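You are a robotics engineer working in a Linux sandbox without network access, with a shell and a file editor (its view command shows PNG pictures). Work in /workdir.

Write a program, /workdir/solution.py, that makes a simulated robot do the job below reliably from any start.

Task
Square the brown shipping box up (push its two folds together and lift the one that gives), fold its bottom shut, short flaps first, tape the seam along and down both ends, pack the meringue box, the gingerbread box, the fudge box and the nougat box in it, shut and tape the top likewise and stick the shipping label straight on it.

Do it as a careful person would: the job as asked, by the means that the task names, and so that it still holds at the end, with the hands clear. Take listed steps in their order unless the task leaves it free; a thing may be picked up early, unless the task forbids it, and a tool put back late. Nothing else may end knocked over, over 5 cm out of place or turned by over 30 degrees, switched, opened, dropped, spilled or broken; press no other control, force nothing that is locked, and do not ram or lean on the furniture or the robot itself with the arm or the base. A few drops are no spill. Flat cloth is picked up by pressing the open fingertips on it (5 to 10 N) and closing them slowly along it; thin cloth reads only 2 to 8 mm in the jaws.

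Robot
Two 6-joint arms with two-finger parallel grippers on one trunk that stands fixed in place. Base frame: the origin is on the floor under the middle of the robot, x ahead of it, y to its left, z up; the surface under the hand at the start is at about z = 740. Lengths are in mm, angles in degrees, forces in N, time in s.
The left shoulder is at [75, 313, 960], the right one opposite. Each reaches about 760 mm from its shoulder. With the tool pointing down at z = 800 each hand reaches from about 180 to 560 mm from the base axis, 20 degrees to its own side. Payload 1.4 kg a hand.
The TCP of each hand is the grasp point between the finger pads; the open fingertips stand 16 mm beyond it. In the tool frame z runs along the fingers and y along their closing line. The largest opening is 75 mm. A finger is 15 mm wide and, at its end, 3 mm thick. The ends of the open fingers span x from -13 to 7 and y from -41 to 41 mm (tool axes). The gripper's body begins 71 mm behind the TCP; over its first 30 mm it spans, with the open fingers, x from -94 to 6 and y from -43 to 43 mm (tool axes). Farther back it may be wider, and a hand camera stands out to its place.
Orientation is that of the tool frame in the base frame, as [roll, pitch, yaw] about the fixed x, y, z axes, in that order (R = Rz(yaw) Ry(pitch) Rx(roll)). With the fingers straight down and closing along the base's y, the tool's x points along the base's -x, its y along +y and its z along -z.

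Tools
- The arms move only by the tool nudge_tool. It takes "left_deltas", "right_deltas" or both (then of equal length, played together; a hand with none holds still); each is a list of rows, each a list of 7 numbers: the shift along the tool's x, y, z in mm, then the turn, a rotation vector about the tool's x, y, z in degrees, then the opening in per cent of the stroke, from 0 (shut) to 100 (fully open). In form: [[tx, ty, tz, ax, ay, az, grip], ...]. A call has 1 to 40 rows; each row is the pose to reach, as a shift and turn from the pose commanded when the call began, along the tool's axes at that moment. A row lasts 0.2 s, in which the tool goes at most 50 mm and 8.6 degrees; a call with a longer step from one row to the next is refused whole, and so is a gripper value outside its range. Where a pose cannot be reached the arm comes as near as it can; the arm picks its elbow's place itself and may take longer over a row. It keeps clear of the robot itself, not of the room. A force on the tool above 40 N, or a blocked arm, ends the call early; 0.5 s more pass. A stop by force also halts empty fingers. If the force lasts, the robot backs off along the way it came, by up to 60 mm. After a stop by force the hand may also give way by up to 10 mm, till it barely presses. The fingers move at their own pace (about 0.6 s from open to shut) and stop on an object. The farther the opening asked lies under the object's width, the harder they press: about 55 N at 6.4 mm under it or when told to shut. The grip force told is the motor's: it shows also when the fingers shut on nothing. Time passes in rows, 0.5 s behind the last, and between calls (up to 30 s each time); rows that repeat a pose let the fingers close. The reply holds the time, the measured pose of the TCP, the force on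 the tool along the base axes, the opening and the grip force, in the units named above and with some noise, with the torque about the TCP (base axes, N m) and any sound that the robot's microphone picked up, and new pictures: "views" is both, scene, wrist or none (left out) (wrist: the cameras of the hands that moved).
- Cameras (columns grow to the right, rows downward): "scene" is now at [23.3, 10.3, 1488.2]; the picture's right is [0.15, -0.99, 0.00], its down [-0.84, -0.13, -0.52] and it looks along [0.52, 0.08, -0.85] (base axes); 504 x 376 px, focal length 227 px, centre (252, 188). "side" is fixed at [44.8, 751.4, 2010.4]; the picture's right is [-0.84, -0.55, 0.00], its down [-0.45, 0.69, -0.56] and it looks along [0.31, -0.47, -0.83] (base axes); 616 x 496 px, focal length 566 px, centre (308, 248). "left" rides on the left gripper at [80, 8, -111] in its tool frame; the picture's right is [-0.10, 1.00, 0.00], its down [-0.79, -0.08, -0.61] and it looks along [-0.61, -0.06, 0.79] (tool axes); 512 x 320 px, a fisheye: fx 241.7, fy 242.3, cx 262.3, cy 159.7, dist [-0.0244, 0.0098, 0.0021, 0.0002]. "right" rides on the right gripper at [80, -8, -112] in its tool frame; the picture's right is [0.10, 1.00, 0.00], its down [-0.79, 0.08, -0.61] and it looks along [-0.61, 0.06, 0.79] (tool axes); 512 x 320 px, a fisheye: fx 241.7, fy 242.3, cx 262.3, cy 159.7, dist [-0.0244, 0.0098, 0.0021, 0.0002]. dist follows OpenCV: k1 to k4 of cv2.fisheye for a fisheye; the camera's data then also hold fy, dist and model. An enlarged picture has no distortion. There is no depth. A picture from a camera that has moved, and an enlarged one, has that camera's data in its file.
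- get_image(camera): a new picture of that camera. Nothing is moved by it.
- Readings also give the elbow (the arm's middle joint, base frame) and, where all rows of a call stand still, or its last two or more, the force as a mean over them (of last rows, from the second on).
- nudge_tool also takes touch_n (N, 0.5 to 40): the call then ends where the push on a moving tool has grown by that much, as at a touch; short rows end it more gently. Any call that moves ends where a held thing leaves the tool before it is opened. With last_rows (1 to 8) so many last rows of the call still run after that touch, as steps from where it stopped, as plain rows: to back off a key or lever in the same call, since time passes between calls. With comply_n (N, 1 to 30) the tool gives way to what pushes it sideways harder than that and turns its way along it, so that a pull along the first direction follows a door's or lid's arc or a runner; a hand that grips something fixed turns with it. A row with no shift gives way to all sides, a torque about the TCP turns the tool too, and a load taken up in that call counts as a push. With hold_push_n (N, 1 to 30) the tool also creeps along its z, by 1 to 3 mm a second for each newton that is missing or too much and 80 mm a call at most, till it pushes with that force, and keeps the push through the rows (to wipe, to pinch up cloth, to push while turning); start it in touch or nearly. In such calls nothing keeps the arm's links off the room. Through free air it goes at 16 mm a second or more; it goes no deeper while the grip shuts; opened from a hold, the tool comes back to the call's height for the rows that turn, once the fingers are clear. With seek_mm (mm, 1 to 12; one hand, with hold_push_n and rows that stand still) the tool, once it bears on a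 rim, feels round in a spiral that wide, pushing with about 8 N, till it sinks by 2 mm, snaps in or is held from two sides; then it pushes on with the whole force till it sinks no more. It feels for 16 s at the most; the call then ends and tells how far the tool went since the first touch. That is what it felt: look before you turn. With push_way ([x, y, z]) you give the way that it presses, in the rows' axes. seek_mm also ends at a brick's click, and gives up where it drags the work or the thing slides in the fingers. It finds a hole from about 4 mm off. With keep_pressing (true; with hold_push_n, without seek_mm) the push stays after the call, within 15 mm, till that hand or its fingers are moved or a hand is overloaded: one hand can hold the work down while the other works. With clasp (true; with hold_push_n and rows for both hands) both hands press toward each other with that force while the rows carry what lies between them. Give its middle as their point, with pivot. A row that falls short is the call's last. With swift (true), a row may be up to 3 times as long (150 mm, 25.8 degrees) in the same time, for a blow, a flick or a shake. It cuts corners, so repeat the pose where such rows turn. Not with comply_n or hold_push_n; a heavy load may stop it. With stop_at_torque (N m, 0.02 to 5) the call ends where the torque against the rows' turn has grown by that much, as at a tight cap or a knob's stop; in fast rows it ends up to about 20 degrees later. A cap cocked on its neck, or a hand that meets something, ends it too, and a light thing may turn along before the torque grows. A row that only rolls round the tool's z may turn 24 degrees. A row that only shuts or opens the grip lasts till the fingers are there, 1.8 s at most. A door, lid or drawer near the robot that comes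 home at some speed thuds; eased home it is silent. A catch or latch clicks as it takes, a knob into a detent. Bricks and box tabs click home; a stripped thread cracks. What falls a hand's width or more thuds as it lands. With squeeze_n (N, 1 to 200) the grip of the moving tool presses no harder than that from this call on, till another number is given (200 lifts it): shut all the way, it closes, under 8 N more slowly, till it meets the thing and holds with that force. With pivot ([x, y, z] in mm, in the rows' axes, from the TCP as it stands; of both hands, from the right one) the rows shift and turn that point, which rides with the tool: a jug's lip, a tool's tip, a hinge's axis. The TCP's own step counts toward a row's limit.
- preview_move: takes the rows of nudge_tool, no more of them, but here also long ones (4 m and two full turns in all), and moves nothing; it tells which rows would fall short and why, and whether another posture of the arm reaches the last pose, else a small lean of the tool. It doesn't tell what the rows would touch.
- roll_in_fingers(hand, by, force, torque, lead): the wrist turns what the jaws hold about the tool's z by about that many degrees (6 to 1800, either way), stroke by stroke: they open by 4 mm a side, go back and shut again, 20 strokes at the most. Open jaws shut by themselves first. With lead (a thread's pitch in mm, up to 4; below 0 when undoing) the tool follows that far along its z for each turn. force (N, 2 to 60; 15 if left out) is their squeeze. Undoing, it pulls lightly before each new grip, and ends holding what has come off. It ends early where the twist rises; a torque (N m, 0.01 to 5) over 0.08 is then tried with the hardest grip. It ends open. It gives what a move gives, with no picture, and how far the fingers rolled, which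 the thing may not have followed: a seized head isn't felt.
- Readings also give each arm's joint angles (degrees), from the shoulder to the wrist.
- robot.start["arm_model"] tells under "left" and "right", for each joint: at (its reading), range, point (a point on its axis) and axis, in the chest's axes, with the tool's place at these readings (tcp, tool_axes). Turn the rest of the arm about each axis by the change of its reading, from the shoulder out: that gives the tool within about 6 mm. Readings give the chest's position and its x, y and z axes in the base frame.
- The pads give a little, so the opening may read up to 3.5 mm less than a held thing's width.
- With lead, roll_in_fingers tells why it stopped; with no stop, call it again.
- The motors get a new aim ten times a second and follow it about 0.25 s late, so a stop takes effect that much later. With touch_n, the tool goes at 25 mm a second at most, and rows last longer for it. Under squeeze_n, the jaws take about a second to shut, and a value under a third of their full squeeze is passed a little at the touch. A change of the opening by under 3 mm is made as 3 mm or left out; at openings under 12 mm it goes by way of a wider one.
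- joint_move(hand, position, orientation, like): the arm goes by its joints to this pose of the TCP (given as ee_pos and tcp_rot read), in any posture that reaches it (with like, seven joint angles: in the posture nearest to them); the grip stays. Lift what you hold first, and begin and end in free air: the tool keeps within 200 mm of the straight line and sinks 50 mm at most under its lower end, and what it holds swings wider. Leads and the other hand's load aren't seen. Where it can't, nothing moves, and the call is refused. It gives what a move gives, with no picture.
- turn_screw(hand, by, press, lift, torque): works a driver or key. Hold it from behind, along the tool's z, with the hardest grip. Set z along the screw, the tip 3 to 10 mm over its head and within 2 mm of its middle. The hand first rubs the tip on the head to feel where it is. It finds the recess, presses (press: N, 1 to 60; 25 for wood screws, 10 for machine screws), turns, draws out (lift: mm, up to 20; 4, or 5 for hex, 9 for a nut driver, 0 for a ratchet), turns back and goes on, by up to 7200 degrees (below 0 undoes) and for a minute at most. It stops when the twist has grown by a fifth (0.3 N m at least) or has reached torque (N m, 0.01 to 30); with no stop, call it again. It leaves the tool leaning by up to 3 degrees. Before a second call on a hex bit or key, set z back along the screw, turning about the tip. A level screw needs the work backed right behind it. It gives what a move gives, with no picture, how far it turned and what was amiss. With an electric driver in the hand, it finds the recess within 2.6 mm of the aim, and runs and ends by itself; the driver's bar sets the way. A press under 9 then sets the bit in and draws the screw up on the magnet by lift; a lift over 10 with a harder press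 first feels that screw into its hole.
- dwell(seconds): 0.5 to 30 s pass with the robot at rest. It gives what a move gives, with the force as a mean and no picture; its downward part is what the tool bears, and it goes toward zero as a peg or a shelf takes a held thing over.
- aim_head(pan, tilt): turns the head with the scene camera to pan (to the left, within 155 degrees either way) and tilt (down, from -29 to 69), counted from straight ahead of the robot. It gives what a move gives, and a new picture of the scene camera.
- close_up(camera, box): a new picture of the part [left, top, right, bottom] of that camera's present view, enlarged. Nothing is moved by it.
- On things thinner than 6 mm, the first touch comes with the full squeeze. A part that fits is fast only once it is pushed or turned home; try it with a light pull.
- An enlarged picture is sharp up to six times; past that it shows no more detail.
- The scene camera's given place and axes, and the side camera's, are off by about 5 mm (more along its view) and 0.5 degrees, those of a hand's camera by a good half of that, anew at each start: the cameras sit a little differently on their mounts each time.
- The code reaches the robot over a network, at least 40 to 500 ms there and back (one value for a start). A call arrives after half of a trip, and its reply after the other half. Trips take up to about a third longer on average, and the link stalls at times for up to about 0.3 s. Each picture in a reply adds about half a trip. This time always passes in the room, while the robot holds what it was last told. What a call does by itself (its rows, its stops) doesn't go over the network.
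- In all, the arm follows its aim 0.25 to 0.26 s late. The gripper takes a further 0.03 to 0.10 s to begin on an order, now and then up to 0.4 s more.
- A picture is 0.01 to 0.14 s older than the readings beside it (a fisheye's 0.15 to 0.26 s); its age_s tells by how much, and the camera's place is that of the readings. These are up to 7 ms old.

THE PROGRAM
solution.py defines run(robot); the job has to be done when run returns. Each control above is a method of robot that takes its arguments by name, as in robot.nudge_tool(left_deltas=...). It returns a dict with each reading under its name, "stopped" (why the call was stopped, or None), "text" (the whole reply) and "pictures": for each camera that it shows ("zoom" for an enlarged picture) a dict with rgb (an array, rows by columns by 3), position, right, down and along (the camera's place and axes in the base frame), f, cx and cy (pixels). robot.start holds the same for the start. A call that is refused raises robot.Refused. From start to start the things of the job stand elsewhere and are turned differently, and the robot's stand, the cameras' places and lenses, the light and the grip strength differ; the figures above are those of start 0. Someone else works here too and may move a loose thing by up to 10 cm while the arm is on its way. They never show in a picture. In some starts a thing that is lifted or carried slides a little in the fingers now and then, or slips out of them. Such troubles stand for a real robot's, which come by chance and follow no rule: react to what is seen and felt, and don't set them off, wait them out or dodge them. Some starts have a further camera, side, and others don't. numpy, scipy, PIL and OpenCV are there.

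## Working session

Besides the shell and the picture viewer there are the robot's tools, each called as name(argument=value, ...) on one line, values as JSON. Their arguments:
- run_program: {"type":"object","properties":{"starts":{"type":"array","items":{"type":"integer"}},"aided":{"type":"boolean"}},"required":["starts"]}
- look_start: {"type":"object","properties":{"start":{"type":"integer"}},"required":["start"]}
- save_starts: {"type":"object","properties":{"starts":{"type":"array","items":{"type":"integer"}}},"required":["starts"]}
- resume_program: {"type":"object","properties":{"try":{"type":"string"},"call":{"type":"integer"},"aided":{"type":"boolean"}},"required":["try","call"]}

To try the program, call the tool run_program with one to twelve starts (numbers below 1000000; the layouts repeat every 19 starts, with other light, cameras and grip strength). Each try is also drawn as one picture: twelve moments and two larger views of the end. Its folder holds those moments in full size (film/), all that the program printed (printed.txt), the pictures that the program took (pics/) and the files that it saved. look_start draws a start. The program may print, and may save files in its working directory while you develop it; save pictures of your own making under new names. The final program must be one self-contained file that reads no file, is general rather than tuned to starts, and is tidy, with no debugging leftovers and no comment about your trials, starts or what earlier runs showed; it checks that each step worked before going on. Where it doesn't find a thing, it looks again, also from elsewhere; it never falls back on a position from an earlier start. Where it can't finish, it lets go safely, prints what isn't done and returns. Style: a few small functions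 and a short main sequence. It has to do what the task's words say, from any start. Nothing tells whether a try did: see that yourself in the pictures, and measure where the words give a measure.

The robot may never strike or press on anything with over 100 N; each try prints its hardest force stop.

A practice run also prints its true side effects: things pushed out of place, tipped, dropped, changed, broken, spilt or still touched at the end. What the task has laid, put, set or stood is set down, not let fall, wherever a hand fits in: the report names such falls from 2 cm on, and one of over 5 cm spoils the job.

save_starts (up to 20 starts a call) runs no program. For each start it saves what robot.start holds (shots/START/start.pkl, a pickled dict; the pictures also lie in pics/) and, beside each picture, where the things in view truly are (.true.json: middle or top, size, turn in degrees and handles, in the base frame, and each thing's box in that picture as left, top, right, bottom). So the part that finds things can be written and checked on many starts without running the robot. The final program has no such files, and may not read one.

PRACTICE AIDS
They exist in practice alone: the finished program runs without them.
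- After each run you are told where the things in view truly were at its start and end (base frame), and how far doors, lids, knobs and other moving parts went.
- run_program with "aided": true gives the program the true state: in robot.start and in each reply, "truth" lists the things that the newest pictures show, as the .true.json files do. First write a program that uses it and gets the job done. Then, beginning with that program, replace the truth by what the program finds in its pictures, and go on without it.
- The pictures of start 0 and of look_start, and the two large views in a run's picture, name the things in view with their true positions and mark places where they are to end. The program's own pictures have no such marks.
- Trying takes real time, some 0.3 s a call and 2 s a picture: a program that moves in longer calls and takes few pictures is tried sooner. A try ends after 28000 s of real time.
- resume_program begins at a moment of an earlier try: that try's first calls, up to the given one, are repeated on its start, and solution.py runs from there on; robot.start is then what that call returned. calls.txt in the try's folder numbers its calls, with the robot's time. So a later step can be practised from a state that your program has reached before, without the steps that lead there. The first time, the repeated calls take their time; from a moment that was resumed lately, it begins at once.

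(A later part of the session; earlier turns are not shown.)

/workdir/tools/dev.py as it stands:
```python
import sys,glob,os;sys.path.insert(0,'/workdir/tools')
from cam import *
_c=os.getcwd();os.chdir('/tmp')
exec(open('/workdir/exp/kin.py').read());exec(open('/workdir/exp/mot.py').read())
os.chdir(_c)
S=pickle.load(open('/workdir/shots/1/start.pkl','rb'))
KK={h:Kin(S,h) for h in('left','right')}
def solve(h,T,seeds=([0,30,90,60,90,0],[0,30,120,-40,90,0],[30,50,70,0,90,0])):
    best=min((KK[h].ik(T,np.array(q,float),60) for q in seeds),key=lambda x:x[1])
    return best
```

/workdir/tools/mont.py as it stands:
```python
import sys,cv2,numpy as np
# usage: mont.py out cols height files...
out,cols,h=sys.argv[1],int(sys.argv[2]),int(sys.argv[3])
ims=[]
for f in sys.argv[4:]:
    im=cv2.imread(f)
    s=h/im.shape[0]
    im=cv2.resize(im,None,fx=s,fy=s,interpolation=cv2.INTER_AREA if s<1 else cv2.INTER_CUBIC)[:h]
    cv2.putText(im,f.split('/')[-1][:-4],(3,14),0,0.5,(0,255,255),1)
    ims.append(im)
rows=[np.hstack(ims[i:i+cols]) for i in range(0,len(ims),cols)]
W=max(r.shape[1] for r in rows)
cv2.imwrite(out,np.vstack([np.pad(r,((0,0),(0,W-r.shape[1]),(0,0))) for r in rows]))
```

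View /workdir/view/a.png

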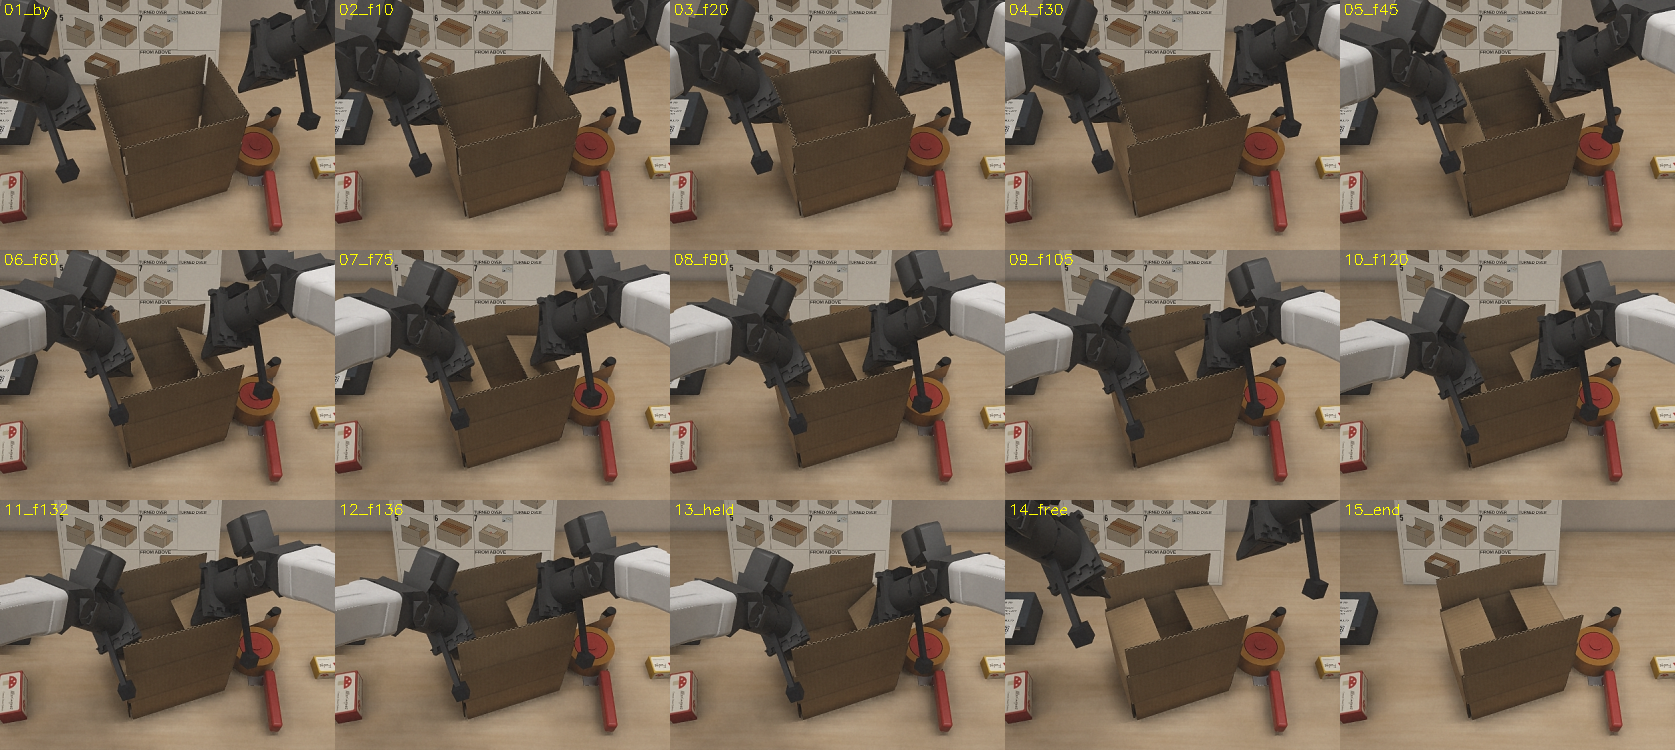

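```bash
cd /workdir && ls && wc -l src/*.py exp/dev.py && cat mk.sh l.sh
```

```text
__pycache__
exp
l.sh
mk.sh
pics
runs
shots
solution.py
src
start0
tools
view
   87 src/a_geom.py
  100 src/b_vision.py
  324 src/c_robot.py
   31 src/d_box.py
  102 src/e_square.py
   53 src/f_clasp.py
   52 src/g_flaps.py
   55 exp/dev.py
  804 total
#!/bin/bash
cd /workdir; cat src/[a-y]_*.py exp/dev.py exp/$1.py > solution.py; python3 -m py_compile solution.py
#!/bin/bash
# l.sh [cols height] : log of last run and montage of its shots
cd /workdir; d=$(ls -d runs/* | tail -1); echo $d; cat $d/log.txt | cut -c1-220; tail -1 $d/calls.txt; rm -f view/a.png
[ -n "$1" ] && python3 tools/mont.py view/a.png $1 $2 $(ls $d/s/*.png | sed -n "${3:-p}"); date +%H:%M
```

```bash
cd /workdir && cat src/a_geom.py src/b_vision.py
```

```text
"""Square up, tape, pack, close and label a shipping box with two soft arms."""
import cv2
import numpy as np
from scipy.optimize import least_squares
from scipy.spatial.transform import Rotation

TABLE = 740.0
HANDS = ("left", "right")
X, Y, Z = np.eye(3)


# ---------------------------------------------------------------- geometry

def unit(v):
    return np.asarray(v, float) / np.linalg.norm(v, axis=-1, keepdims=True)


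def frame(origin=(0, 0, 0), axes=np.eye(3)):
    T = np.eye(4)
    T[:3, :3], T[:3, 3] = axes, origin
    return T


def shift(x=0.0, y=0.0, z=0.0):
    return frame((x, y, z))


def turn(axis, degrees, about=(0, 0, 0)):
    R = cv2.Rodrigues(np.radians(np.asarray(axis, float) * degrees))[0]
    return frame(about - R @ about, R)


def aim(origin, z, x):
    """The frame with this z axis and its x axis as near to x as can be."""
    z = unit(z)
    x = unit(x - z * (z @ x))
    return frame(origin, np.c_[x, np.cross(z, x), z])


def at(T, points):
    return np.asarray(points, float) @ T[:3, :3].T + T[:3, 3]


def inv(T):
    return np.linalg.inv(T)


def rotvec(R):
    return Rotation.from_matrix(R[:3, :3]).as_rotvec(degrees=True)


def apart(A, B):
    """Distance and angle between two frames."""
    return np.linalg.norm(A[:3, 3] - B[:3, 3]), np.linalg.norm(rotvec(inv(A) @ B))


def between(A, B, t):
    T = A @ turn(rotvec(inv(A) @ B), t)
    T[:3, 3] = A[:3, 3] + (B[:3, 3] - A[:3, 3]) * t
    return T


def heading(v):
    return np.degrees(np.arctan2(v[1], v[0]))


def level(degrees):
    return turn(Z, degrees)[:3, 0]


def wrap(degrees, period=360):
    return (degrees + period / 2) % period - period / 2


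def sin(degrees):
    return np.sin(np.radians(degrees))


def cos(degrees):
    return np.cos(np.radians(degrees))


def block(T, low, high):
    """A cuboid as (frame at its middle, half sizes), from its corners in the frame T."""
    low, high = np.array(low, float), np.array(high, float)
    return T @ frame((low + high) / 2), np.abs(high - low) / 2


# ---------------------------------------------------------------- pictures

def project(picture, points):
    d = (points - picture["position"]) @ np.array([picture[k] for k in ("right", "down", "along")]).T
    return picture["f"] * d[..., :2] / d[..., 2:] + (picture["cx"], picture["cy"])


def unproject(picture, pixels, height):
    """The points at this height that lie behind these pixels."""
    d = (np.asarray(pixels, float) - (picture["cx"], picture["cy"])) / picture["f"]
    ray = d @ np.array([picture["right"], picture["down"]]) + picture["along"]
    return picture["position"] + ray * (height - picture["position"][2]) / ray[..., 2:]


def scale(picture, point):
    """Pixels to the millimetre at a point."""
    return picture["f"] / ((point - picture["position"]) @ picture["along"])


def hidden(picture, points, blocks):
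    """Which points lie behind one of the blocks."""
    covered = np.zeros(len(points), bool)
    for T, half in blocks:
        start = at(inv(T), points)
        way = unit(at(inv(T), picture["position"]) - start) + 1e-9
        ends = np.array([(-half - start) / way, (half - start) / way])
        covered |= ends.max(0).min(1) > np.maximum(ends.min(0).max(1), 0) + 0.3
    return covered


def block_edges(blocks, shortest=10):
    lines = []
    for T, half in blocks:
        for i in np.flatnonzero(2 * half > shortest):
            for signs in ((1, 1), (1, -1), (-1, 1), (-1, -1)):
                lines.append(at(T, [np.insert(signs, i, end) * half for end in (-1, 1)]))
    return lines


def dotted(lines, spacing=9):
    """Points along lines, and the lines' directions there."""
    points, ways = [], []
    for a, b in lines:
        n = max(1, int(np.linalg.norm(b - a) / spacing))
        points += [a + (b - a) * (i + 0.5) / n for i in range(n)]
        ways += [unit(b - a)] * n
    return np.array(points), np.array(ways)


class Edges:
    """How strongly a picture shows an edge, for each pixel and each of 12 directions."""

    def __init__(self, picture):
        self.picture, self.widened = picture, {}
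        light = np.log(cv2.GaussianBlur(picture["rgb"].astype(np.float32), (0, 0), 0.8) + 12)
        warmth = 2.5 * cv2.GaussianBlur(light[..., 0] - light[..., 2], (0, 0), 0.8)
        down, right = np.gradient(np.dstack([light.mean(2), warmth]), axis=(0, 1))
        self.maps = []
        for angle in np.arange(12) * 15:
            across, along = down * cos(angle) - right * sin(angle), down * sin(angle) + right * cos(angle)
            step = np.maximum(np.abs(across) - np.abs(along), 0).max(2) ** 2
            self.maps.append((step / (step + 0.04 ** 2)).astype(np.float32))

    def read(self, points, ways, slack):
        """Edge strength at points with these directions, if each may be off by slack pixels."""
        if slack not in self.widened:
            square = np.ones((2 * slack + 1,) * 2)
            self.widened[slack] = np.pad([cv2.GaussianBlur(cv2.dilate(m, square), (0, 0), 0.5 + slack / 2)
                                          for m in self.maps], ((0, 0), (1, 1), (1, 1)))
        maps, pixels = self.widened[slack], project(self.picture, points)
        d = project(self.picture, points + ways) - pixels
        direction = np.rint(np.arctan2(d[..., 1], d[..., 0]) * 12 / np.pi).astype(int) % 12
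        u, v = (np.clip(pixels[..., i] + 1.5, 0, maps.shape[2 - i] - 1).astype(int) for i in (0, 1))
        return maps[direction, v, u]


def locate(edges, lines, guess, spread, blocks=(), others=()):
    """The pose near guess at which a model's lines lie best on a picture's edges, and how well (0 to 1).

    spread bounds the shifts along and turns about the model's axes; blocks are the model's own solids
    and others those of the room that may hide it.
    """
    points, ways = dotted(lines)
    seen = ~hidden(edges.picture, at(guess, points), [(guess @ T, half) for T, half in blocks] + list(others))
    if seen.sum() < 10:
        return guess, 0.0
    points, ways = points[seen], ways[seen]
    lever = np.r_[1, 1, 1, np.full(3, np.radians(np.linalg.norm(points, axis=1).mean()))]
    random, best, reach = np.random.default_rng(0), np.zeros((1, 6)), np.array(spread, float)
    for step, count in ((5, 16000), (3, 3000), (1.5, 1500), (0.7, 800), (0.3, 600)):
        tries = best[random.integers(len(best), size=count)] + random.uniform(-1, 1, (count, 6)) * reach
        R = guess[:3, :3] @ Rotation.from_rotvec(tries[:, 3:], degrees=True).as_matrix()
        some = slice(None, None, 1 + len(points) * count // 2000000)
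        fit = edges.read(points[some] @ R.transpose(0, 2, 1) + at(guess, tries[:, None, :3]),
                         ways[some] @ R.transpose(0, 2, 1), int(step * scale(edges.picture, guess[:3, 3]))).mean(1)
        best, reach = tries[np.argsort(-fit)[:count // 100]], np.minimum(reach, 1.5 * step / lever)
    found = best.mean(0)
    return guess @ frame(found[:3]) @ turn(found[3:], 1), fit.max()
```

```bash
cd /workdir && cat src/c_robot.py
```

```text
# ---------------------------------------------------------------- the arms

JOINTS = [0, 1, 3, 4, 5, 6]                           # the readings that belong to real joints
STIFFNESS = np.radians([80, 80, 80, 12, 12, 12]) * 1000  # N mm per degree
FRICTION = np.array([0.3, 0.9, 0.9, 0.9, 0.9, 0.7])   # degrees by which a joint trails its command
HOME = np.array([0.0, 0, 90, 0, 90, 0])               # upper arm upright, hand straight ahead
PARKED = np.array([-42.0, 0, 95, 75, 90, 0])
SHOWN = np.array([[26, 54, 48, 79, 90, 35], [-17, 40, 66, 75, 38, -102], [-27, 36, 70, 67, 42, 16],
                  [-39, 6, 125, 54, 45, 1], [1, 1, 103, 76, 90, 44], [8, -23, 131, 43, 36, -66],
                  [6, -43, 159, 13, 36, -87], [44, -10, 153, -38, 56, -68], [24, 21, 115, -27, 39, -56],
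                  [20, 30, 90, 35, 50, -30]], float)   # postures in which the head sees both fingertips
TIP = 16.0                                            # a hand's frame lies this far beyond the TCP


class GiveUp(Exception):
    """A step can't be done."""


def hand(tip, toward=0, pitch=90, roll=0, lean=0):
    """A hand frame whose fingers point along this heading and so far down, leaning to the right.

    Unrolled, the camera is below the hand; a roll of 90 takes it to the left.
    """
    return frame(tip) @ turn(Z, toward) @ turn(X, lean) @ turn(Y, 90 + pitch) @ turn(Z, roll)


def hand_blocks(T, opening=75):
    """The room that a hand takes up."""
    side = opening / 2
    return [block(T, low, high) for low, high in (
        ((-30, -side - 8, -35), (6, side + 8, 0)), ((-65, -side - 18, -60), (6, side + 18, -35)),
        ((-100, -side - 42, -125), (8, side + 42, -60)), ((-80, -36, -250), (0, 36, -125)),
        ((0, -25, -160), (112, 25, -105)))]


class Arm:
    """One arm: its geometry, how far it truly is from its readings, and what it was last told."""

    def __init__(self, start, side):
        model, chest = start["arm_model"][side], np.array(start["chest position"])
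        self.zero, self.limits = np.array(model["at"])[JOINTS], np.array(model["range"])[JOINTS].T
        self.pivots, self.axes = np.array(model["point"])[JOINTS] + chest, unit(np.array(model["axis"])[JOINTS])
        self.tool = aim(model["tcp"] + chest, *np.array(model["tool_axes"])[[2, 0]])
        self.home = self.chain(HOME)
        self.error = np.zeros(9)                      # joint offsets and a shift of the shoulder
        self.read = self.goal = self.told = np.array(start[side + "_joint angles"])[JOINTS]
        self.lead, self.bias = np.zeros(6), np.zeros(6)
        self.push, self.grip = np.zeros(3), 100.0

    def chain(self, q):
        """The TCP's frame, the joints' places and their axes, as the robot reckons them."""
        T, pivots, axes = np.eye(4), [], []
        for pivot, axis, angle in zip(self.pivots, self.axes, q - self.zero):
            pivots.append(at(T, pivot))
            axes.append(T[:3, :3] @ axis)
            T = T @ turn(axis, angle, pivot)
        return T @ self.tool, np.array(pivots), np.array(axes)

    def pose(self, q):
        """Where the hand truly is at these readings."""
        return frame(self.error[6:]) @ self.chain(q + self.error[:6])[0] @ shift(z=TIP)

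    def jacobian(self, q):
        T, pivots, axes = self.chain(q + self.error[:6])
        return np.vstack([np.radians(np.cross(axes, at(T, TIP * Z) - pivots)).T, axes.T])

    def solve(self, T):
        """The readings that put the hand at T, and by how much T lies beyond the arm's length."""
        home, (base, shoulder, elbow, pitch, yaw, roll), axes = self.home
        motion, hand_way = frame(-self.error[6:]) @ T @ inv(home @ shift(z=TIP)), axes[0, 2]
        wrist = at(motion, (yaw[0], roll[1], roll[2])) - base
        down, left, spin = Rotation.from_matrix((turn(Z, -heading(wrist)) @ motion)[:3, :3]).as_euler("YZX", True)
        upper, fore, span = (complex(v[0], v[2]) for v in (
            elbow - shoulder, pitch - elbow, (np.hypot(*wrist[:2]), 0, wrist[2]) + base - shoulder
            - (yaw - pitch)[0] * np.array([cos(down), 0, -sin(down)])))
        bend = np.arccos(np.clip((abs(span) ** 2 - abs(upper) ** 2 - abs(fore) ** 2) / abs(2 * upper * fore), -1, 1))
        first = np.angle((abs(upper) + abs(fore) * np.exp(-1j * bend)) * upper / span, True)
        second = np.degrees(bend) + np.angle(fore / upper, True)
        q = HOME + (hand_way * heading(wrist), first, second, down - first - second, -hand_way * left, hand_way * spin)
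        return q - self.error[:6], max(abs(span) - abs(upper) - abs(fore) + 4, 0)

    def strain(self, path):
        """How ill a list of poses suits the arm: 0 if all are easy, over 14 if one can't be reached."""
        worst = 0
        for T in np.reshape(path, (-1, 4, 4)):
            q, beyond = self.solve(T)
            room = np.minimum(q - self.limits[0], self.limits[1] - q).min()
            wrist, camera = at(T, [(0, 0, -186), (85, 0, -130)])[:, 0]
            worst = max(worst, beyond + max(14 - room, 0) + max(205 - wrist, 135 - camera, 0))
        return worst

    def give(self, q):
        """How far the soft joints must be told beyond q for the tip to push as wanted."""
        return np.degrees(self.jacobian(q)[:3].T @ self.push) / STIFFNESS

    def firmer(self, most):
        """The push, up to most, that takes up the better part of what the tip lags behind its goal."""
        J = self.jacobian(self.goal)[:3]
        softness = J * np.degrees(1 / STIFFNESS) @ J.T + np.eye(3)
        push = self.push + 0.8 * np.linalg.solve(softness, (self.pose(self.goal) - self.pose(self.read))[:3, 3])
        return push * min(1, most / np.linalg.norm(push))

    def command(self, q):
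        """The command that brings the arm to q, ahead of it by the joints' friction."""
        self.lead, self.goal = np.clip(self.lead + 6 * (q - self.goal), -FRICTION, FRICTION), q
        return np.clip(q + self.lead + self.bias + self.give(q), *self.limits)

    def blocks(self):
        pivots = self.chain(self.read + self.error[:6])[1] + self.error[6:]
        links = [block(aim(a, b - a, X + Y), (-42, -42, -35), (42, 42, np.linalg.norm(b - a) + 35))
                 for a, b in zip(pivots[1:5], pivots[2:])]
        return links + hand_blocks(self.pose(self.read), 0.75 * self.grip)


class Rig:
    """The robot, moved by true poses of its fingertips."""

    def __init__(self, robot):
        self.robot, self.last = robot, robot.start
        self.arms = {side: Arm(robot.start, side) for side in HANDS}
        self.camera, self.camera_error = robot.start["pictures"]["scene"], np.eye(4)

    def note(self, reply):
        self.last = reply
        for side, arm in self.arms.items():
            arm.read = np.array(reply[side + "_joint angles"])[JOINTS]
        return reply

    def pose(self, side):
        return self.arms[side].pose(self.arms[side].read)

    def goal(self, side):
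        return self.arms[side].pose(self.arms[side].goal)

    def opening(self, side):
        return self.last[side + "_opening"]

    def anchor(self, side):
        """Tell the arm to stay where it is, so that its command is known."""
        arm = self.arms[side]
        q = arm.read
        T = arm.chain(q)[0]
        angles = Rotation.from_matrix(T[:3, :3]).as_euler("xyz", degrees=True)
        self.note(self.robot.joint_move(hand=side, position=T[:3, 3].tolist(), orientation=angles.tolist()))
        arm.told = arm.goal = q
        arm.lead, arm.bias, arm.push = np.zeros(6), np.zeros(6), np.zeros(3)

    def play(self, commands, **options):
        """Send equally long lists of joint commands as rows, split where a step is too long."""
        rows = {side: [] for side in commands}
        for step in zip(*commands.values()):
            ends = {side: ((rows[side] or [self.arms[side].told])[-1], q) for side, q in zip(commands, step)}
            size = max(np.max(np.array(apart(*map(self.arms[side].pose, pair))) / (46, 7.8))
                       for side, pair in ends.items())
            for side, (a, b) in ends.items():
                rows[side] += list(np.linspace(a, b, int(size) + 2)[1:])
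        for first in range(0, len(rows[side]), 40):
            deltas = {}
            for side in rows:
                arm, part = self.arms[side], rows[side][first:first + 40]
                base = inv(arm.chain(arm.told)[0])
                deltas[side + "_deltas"] = [[*D[:3, 3].tolist(), *rotvec(D).tolist(), arm.grip]
                                            for D in (base @ arm.chain(q)[0] for q in part)]
                arm.told = part[-1]
            reply = self.note(self.robot.nudge_tool(**deltas, **options))
            if reply["stopped"] or "short" in reply["text"]:
                log("STOP", reply["stopped"], [line for line in reply["text"].splitlines() if "short" in line])
                for side in rows:
                    self.anchor(side)
                return False
        return True

    def move(self, paths, speed=150, push=None):
        """Take the hands through their lists of poses, straight from one to the next, at speed mm/s.

        push gives for a hand the force that its tip is to exert by the end of the first leg.
        """
        paths = {side: [self.goal(side), *np.reshape(path, (-1, 4, 4))] for side, path in paths.items()}
        commands = {side: [] for side in paths}
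        for leg in zip(*(zip(path, path[1:]) for path in paths.values())):
            size = max(max(far, 5 * angle) for far, angle in (apart(*ends) for ends in leg))
            count = max(int(size / (0.2 * speed)) + 1, 4 if push else 1)
            for side, ends in zip(paths, leg):
                arm = self.arms[side]
                pushes = np.linspace(arm.push, (push or {}).get(side, arm.push), count + 1)
                for i in range(1, count + 1):
                    q, miss = arm.solve(between(*ends, i / count))
                    if miss > 2 or (q < arm.limits[0]).any() or (q > arm.limits[1]).any():
                        unreach(side, round(miss), q)
                    q = np.clip(q, arm.limits[0] + 1, arm.limits[1] - 1)
                    arm.push = pushes[i]
                    commands[side].append(arm.command(q))
            push = None
        return self.play(commands)

    def easiest(self, side, options, plan):
        """Of the options, the earliest whose planned poses suit the arm about as well as any."""
        best = (np.inf, None)
        for i, option in enumerate(options):
            if best[0] > i / 2:
                best = min(best, (self.arms[side].strain(plan(option)) + i / 2, i))
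        log("easiest", side, options[best[1]], round(best[0], 1))
        return options[best[1]]

    def swing(self, postures):
        """Take the arms to these joint angles, each joint at an even pace."""
        count = int(max(np.abs(q - self.arms[side].goal).max() for side, q in postures.items()) / 6) + 1
        return self.play({side: [self.arms[side].command(step)
                                 for step in np.linspace(self.arms[side].goal, q, count + 1)[1:]]
                          for side, q in postures.items()})

    def settle(self, *sides):
        """In free air, correct the commands till the hands stand where they should."""
        for _ in range(4):
            commands = {}
            for side in sides:
                arm = self.arms[side]
                miss = arm.goal - arm.read
                if apart(self.pose(side), self.goal(side))[0] > 1.5 or np.abs(miss).max() > 0.7:
                    off = np.abs(miss) > 0.15
                    lead = np.where(off, FRICTION * np.sign(miss), arm.lead)
                    q = arm.told + off * (miss + 0.8 * (lead - arm.lead) * (lead * arm.lead <= 0))
                    arm.lead, arm.bias = lead, q - arm.goal - lead - arm.give(arm.goal)
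                    commands[side] = [np.clip(q, *arm.limits)] * 2
            if not commands:
                return
            self.play(commands)

    def grip(self, openings, squeeze=200):
        """Open or shut the fingers to so many millimetres."""
        for side, opening in openings.items():
            self.arms[side].grip = float(np.clip(opening / 0.75, 0, 100))
        self.play({side: [self.arms[side].told] * 4 for side in openings}, squeeze_n=squeeze)

    def rest(self, seconds=0.6):
        self.note(self.robot.dwell(seconds=seconds))

    def corrected(self, picture):
        axes = {k: self.camera_error[:3, :3] @ picture[k] for k in ("right", "down", "along")}
        return {**picture, **axes, "position": at(self.camera_error, picture["position"])}

    def look(self, point, radius):
        """A close-up from the head of what lies within radius of a point."""
        view, point = self.corrected(self.camera), np.array(point, float)
        size = np.array(view["rgb"].shape[1::-1])
        half = np.minimum(size / size[1] * radius * scale(view, point), size / 2).astype(int)
        middle = np.clip(project(view, point), half, size - half).astype(int)
        reply = self.robot.close_up(camera="scene", box=np.r_[middle - half, middle + half].tolist())
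        return self.corrected(reply["pictures"]["zoom"])

    def blocks(self):
        return [b for arm in self.arms.values() for b in arm.blocks()]


# ---------------------------------------------------------------- calibration

def finger_corners(side, opening):
    """The corners of the last 36 mm of a finger in the hand's frame: four at its tip, then four behind."""
    section = np.array([[5, 0, 0], [-6, 0, 0], [5, 2.5, 0], [-6, 2, 0],
                        [5.5, 0, -36], [-37, 0, -36], [5.5, 9.5, -36], [-37, 9, -36]])
    return (section + (0, opening / 2, 0)) * (1, side, 1)


def finger_match(picture, corners, reach):
    """How well a dark finger with these corners fits, for every shift of up to reach pixels."""
    pixels = project(picture, corners)
    low = np.floor(pixels.min(0)).astype(int) - 8
    size = np.ceil(pixels.max(0)).astype(int) + 8 - low
    shape, root = np.zeros(size[::-1] * 3, np.uint8), np.ones(size[::-1], np.uint8)
    cv2.fillConvexPoly(shape, cv2.convexHull((((pixels - low) * 3 + 1) * 16).astype(np.int32)), 255, shift=4)
    cv2.fillConvexPoly(root, cv2.convexHull((pixels[4:] - low).astype(np.int32)), 0)
    shape = cv2.GaussianBlur(cv2.resize(shape, tuple(size), interpolation=cv2.INTER_AREA) / 255, (0, 0), 1)
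    weight = np.clip(cv2.distanceTransform(root, cv2.DIST_L2, 3) / 8 - 0.5, 0, 1)
    outline = (-np.dstack(np.gradient(shape)) * weight[..., None]).astype(np.float32)
    slope = np.dstack(np.gradient(cv2.GaussianBlur(np.log(picture["rgb"].max(2) + np.float32(10)), (0, 0), 0.8)))
    slope /= np.linalg.norm(slope, axis=2, keepdims=True) + 0.1
    window = cv2.warpAffine(slope, np.c_[np.eye(2), reach - low], tuple(size + 2 * reach))
    return cv2.matchTemplate(window, outline, cv2.TM_CCORR) / np.linalg.norm(outline, axis=2).sum()


def find_fingertips(picture, T, opening, reach, slack):
    """The pixels of both fingertips, sought within reach mm of the pose T; None if they don't show."""
    reach, slack = (int(mm * scale(picture, T[:3, 3])) for mm in (reach, slack))
    fingers = [at(T, finger_corners(side, opening)) for side in (-1, 1)]
    fits = [finger_match(picture, corners, reach + slack) for corners in fingers]
    both = sum(cv2.dilate(fit, np.ones((2 * slack + 1,) * 2)) for fit in fits)[slack:-slack, slack:-slack]
    u, v = cv2.minMaxLoc(cv2.GaussianBlur(both, (0, 0), 2))[3]
    peaks = [cv2.minMaxLoc(fit[v:v + 2 * slack + 1, u:u + 2 * slack + 1]) for fit in fits]
    if min(peak[1] for peak in peaks) < 0.33:
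        return None
    return np.array([project(picture, corners[:4].mean(0)) + peak[3] + (u, v) - reach - slack
                     for corners, peak in zip(fingers, peaks)])


def fit_arm(arm, views):
    """Find an arm's errors from (readings, opening, picture) views of its fingertips; True if they agree."""
    def misses(error):
        arm.error, found = error, []
        for q, opening, picture, pixels in seen:
            tips = at(arm.pose(q), [finger_corners(side, opening)[:4].mean(0) for side in (-1, 1)])
            miss = (project(picture, tips) - pixels) / scale(picture, tips[0])
            found += [miss.mean(0), (miss[0] - miss[1]) / 0.6]
        return np.concatenate(found + [error / (1, 1.5, 1.5, 4, 3, 3, 20, 10, 8)])

    for reach, slack in ((38, 5), (12, 3), (4, 2)):
        seen = [(q, opening, picture, find_fingertips(picture, arm.pose(q), opening, reach, slack))
                for q, opening, picture in views]
        seen = [view for view in seen if view[3] is not None]
        fit = least_squares(misses, arm.error, loss="soft_l1")
        arm.error = fit.x
    log("cal", len(seen), fit.fun[:-9].std(), fit.x)
    return len(seen) >= 6 and np.median(np.abs(fit.fun)) < 1.5


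def show_fingers(rig, side):
    views = []
    for q in SHOWN:
        rig.swing({side: q})
        rig.rest()
        views.append((rig.arms[side].read, rig.opening(side), rig.look(rig.pose(side)[:3, 3], 80)))
    rig.swing({side: PARKED})
    return views
```

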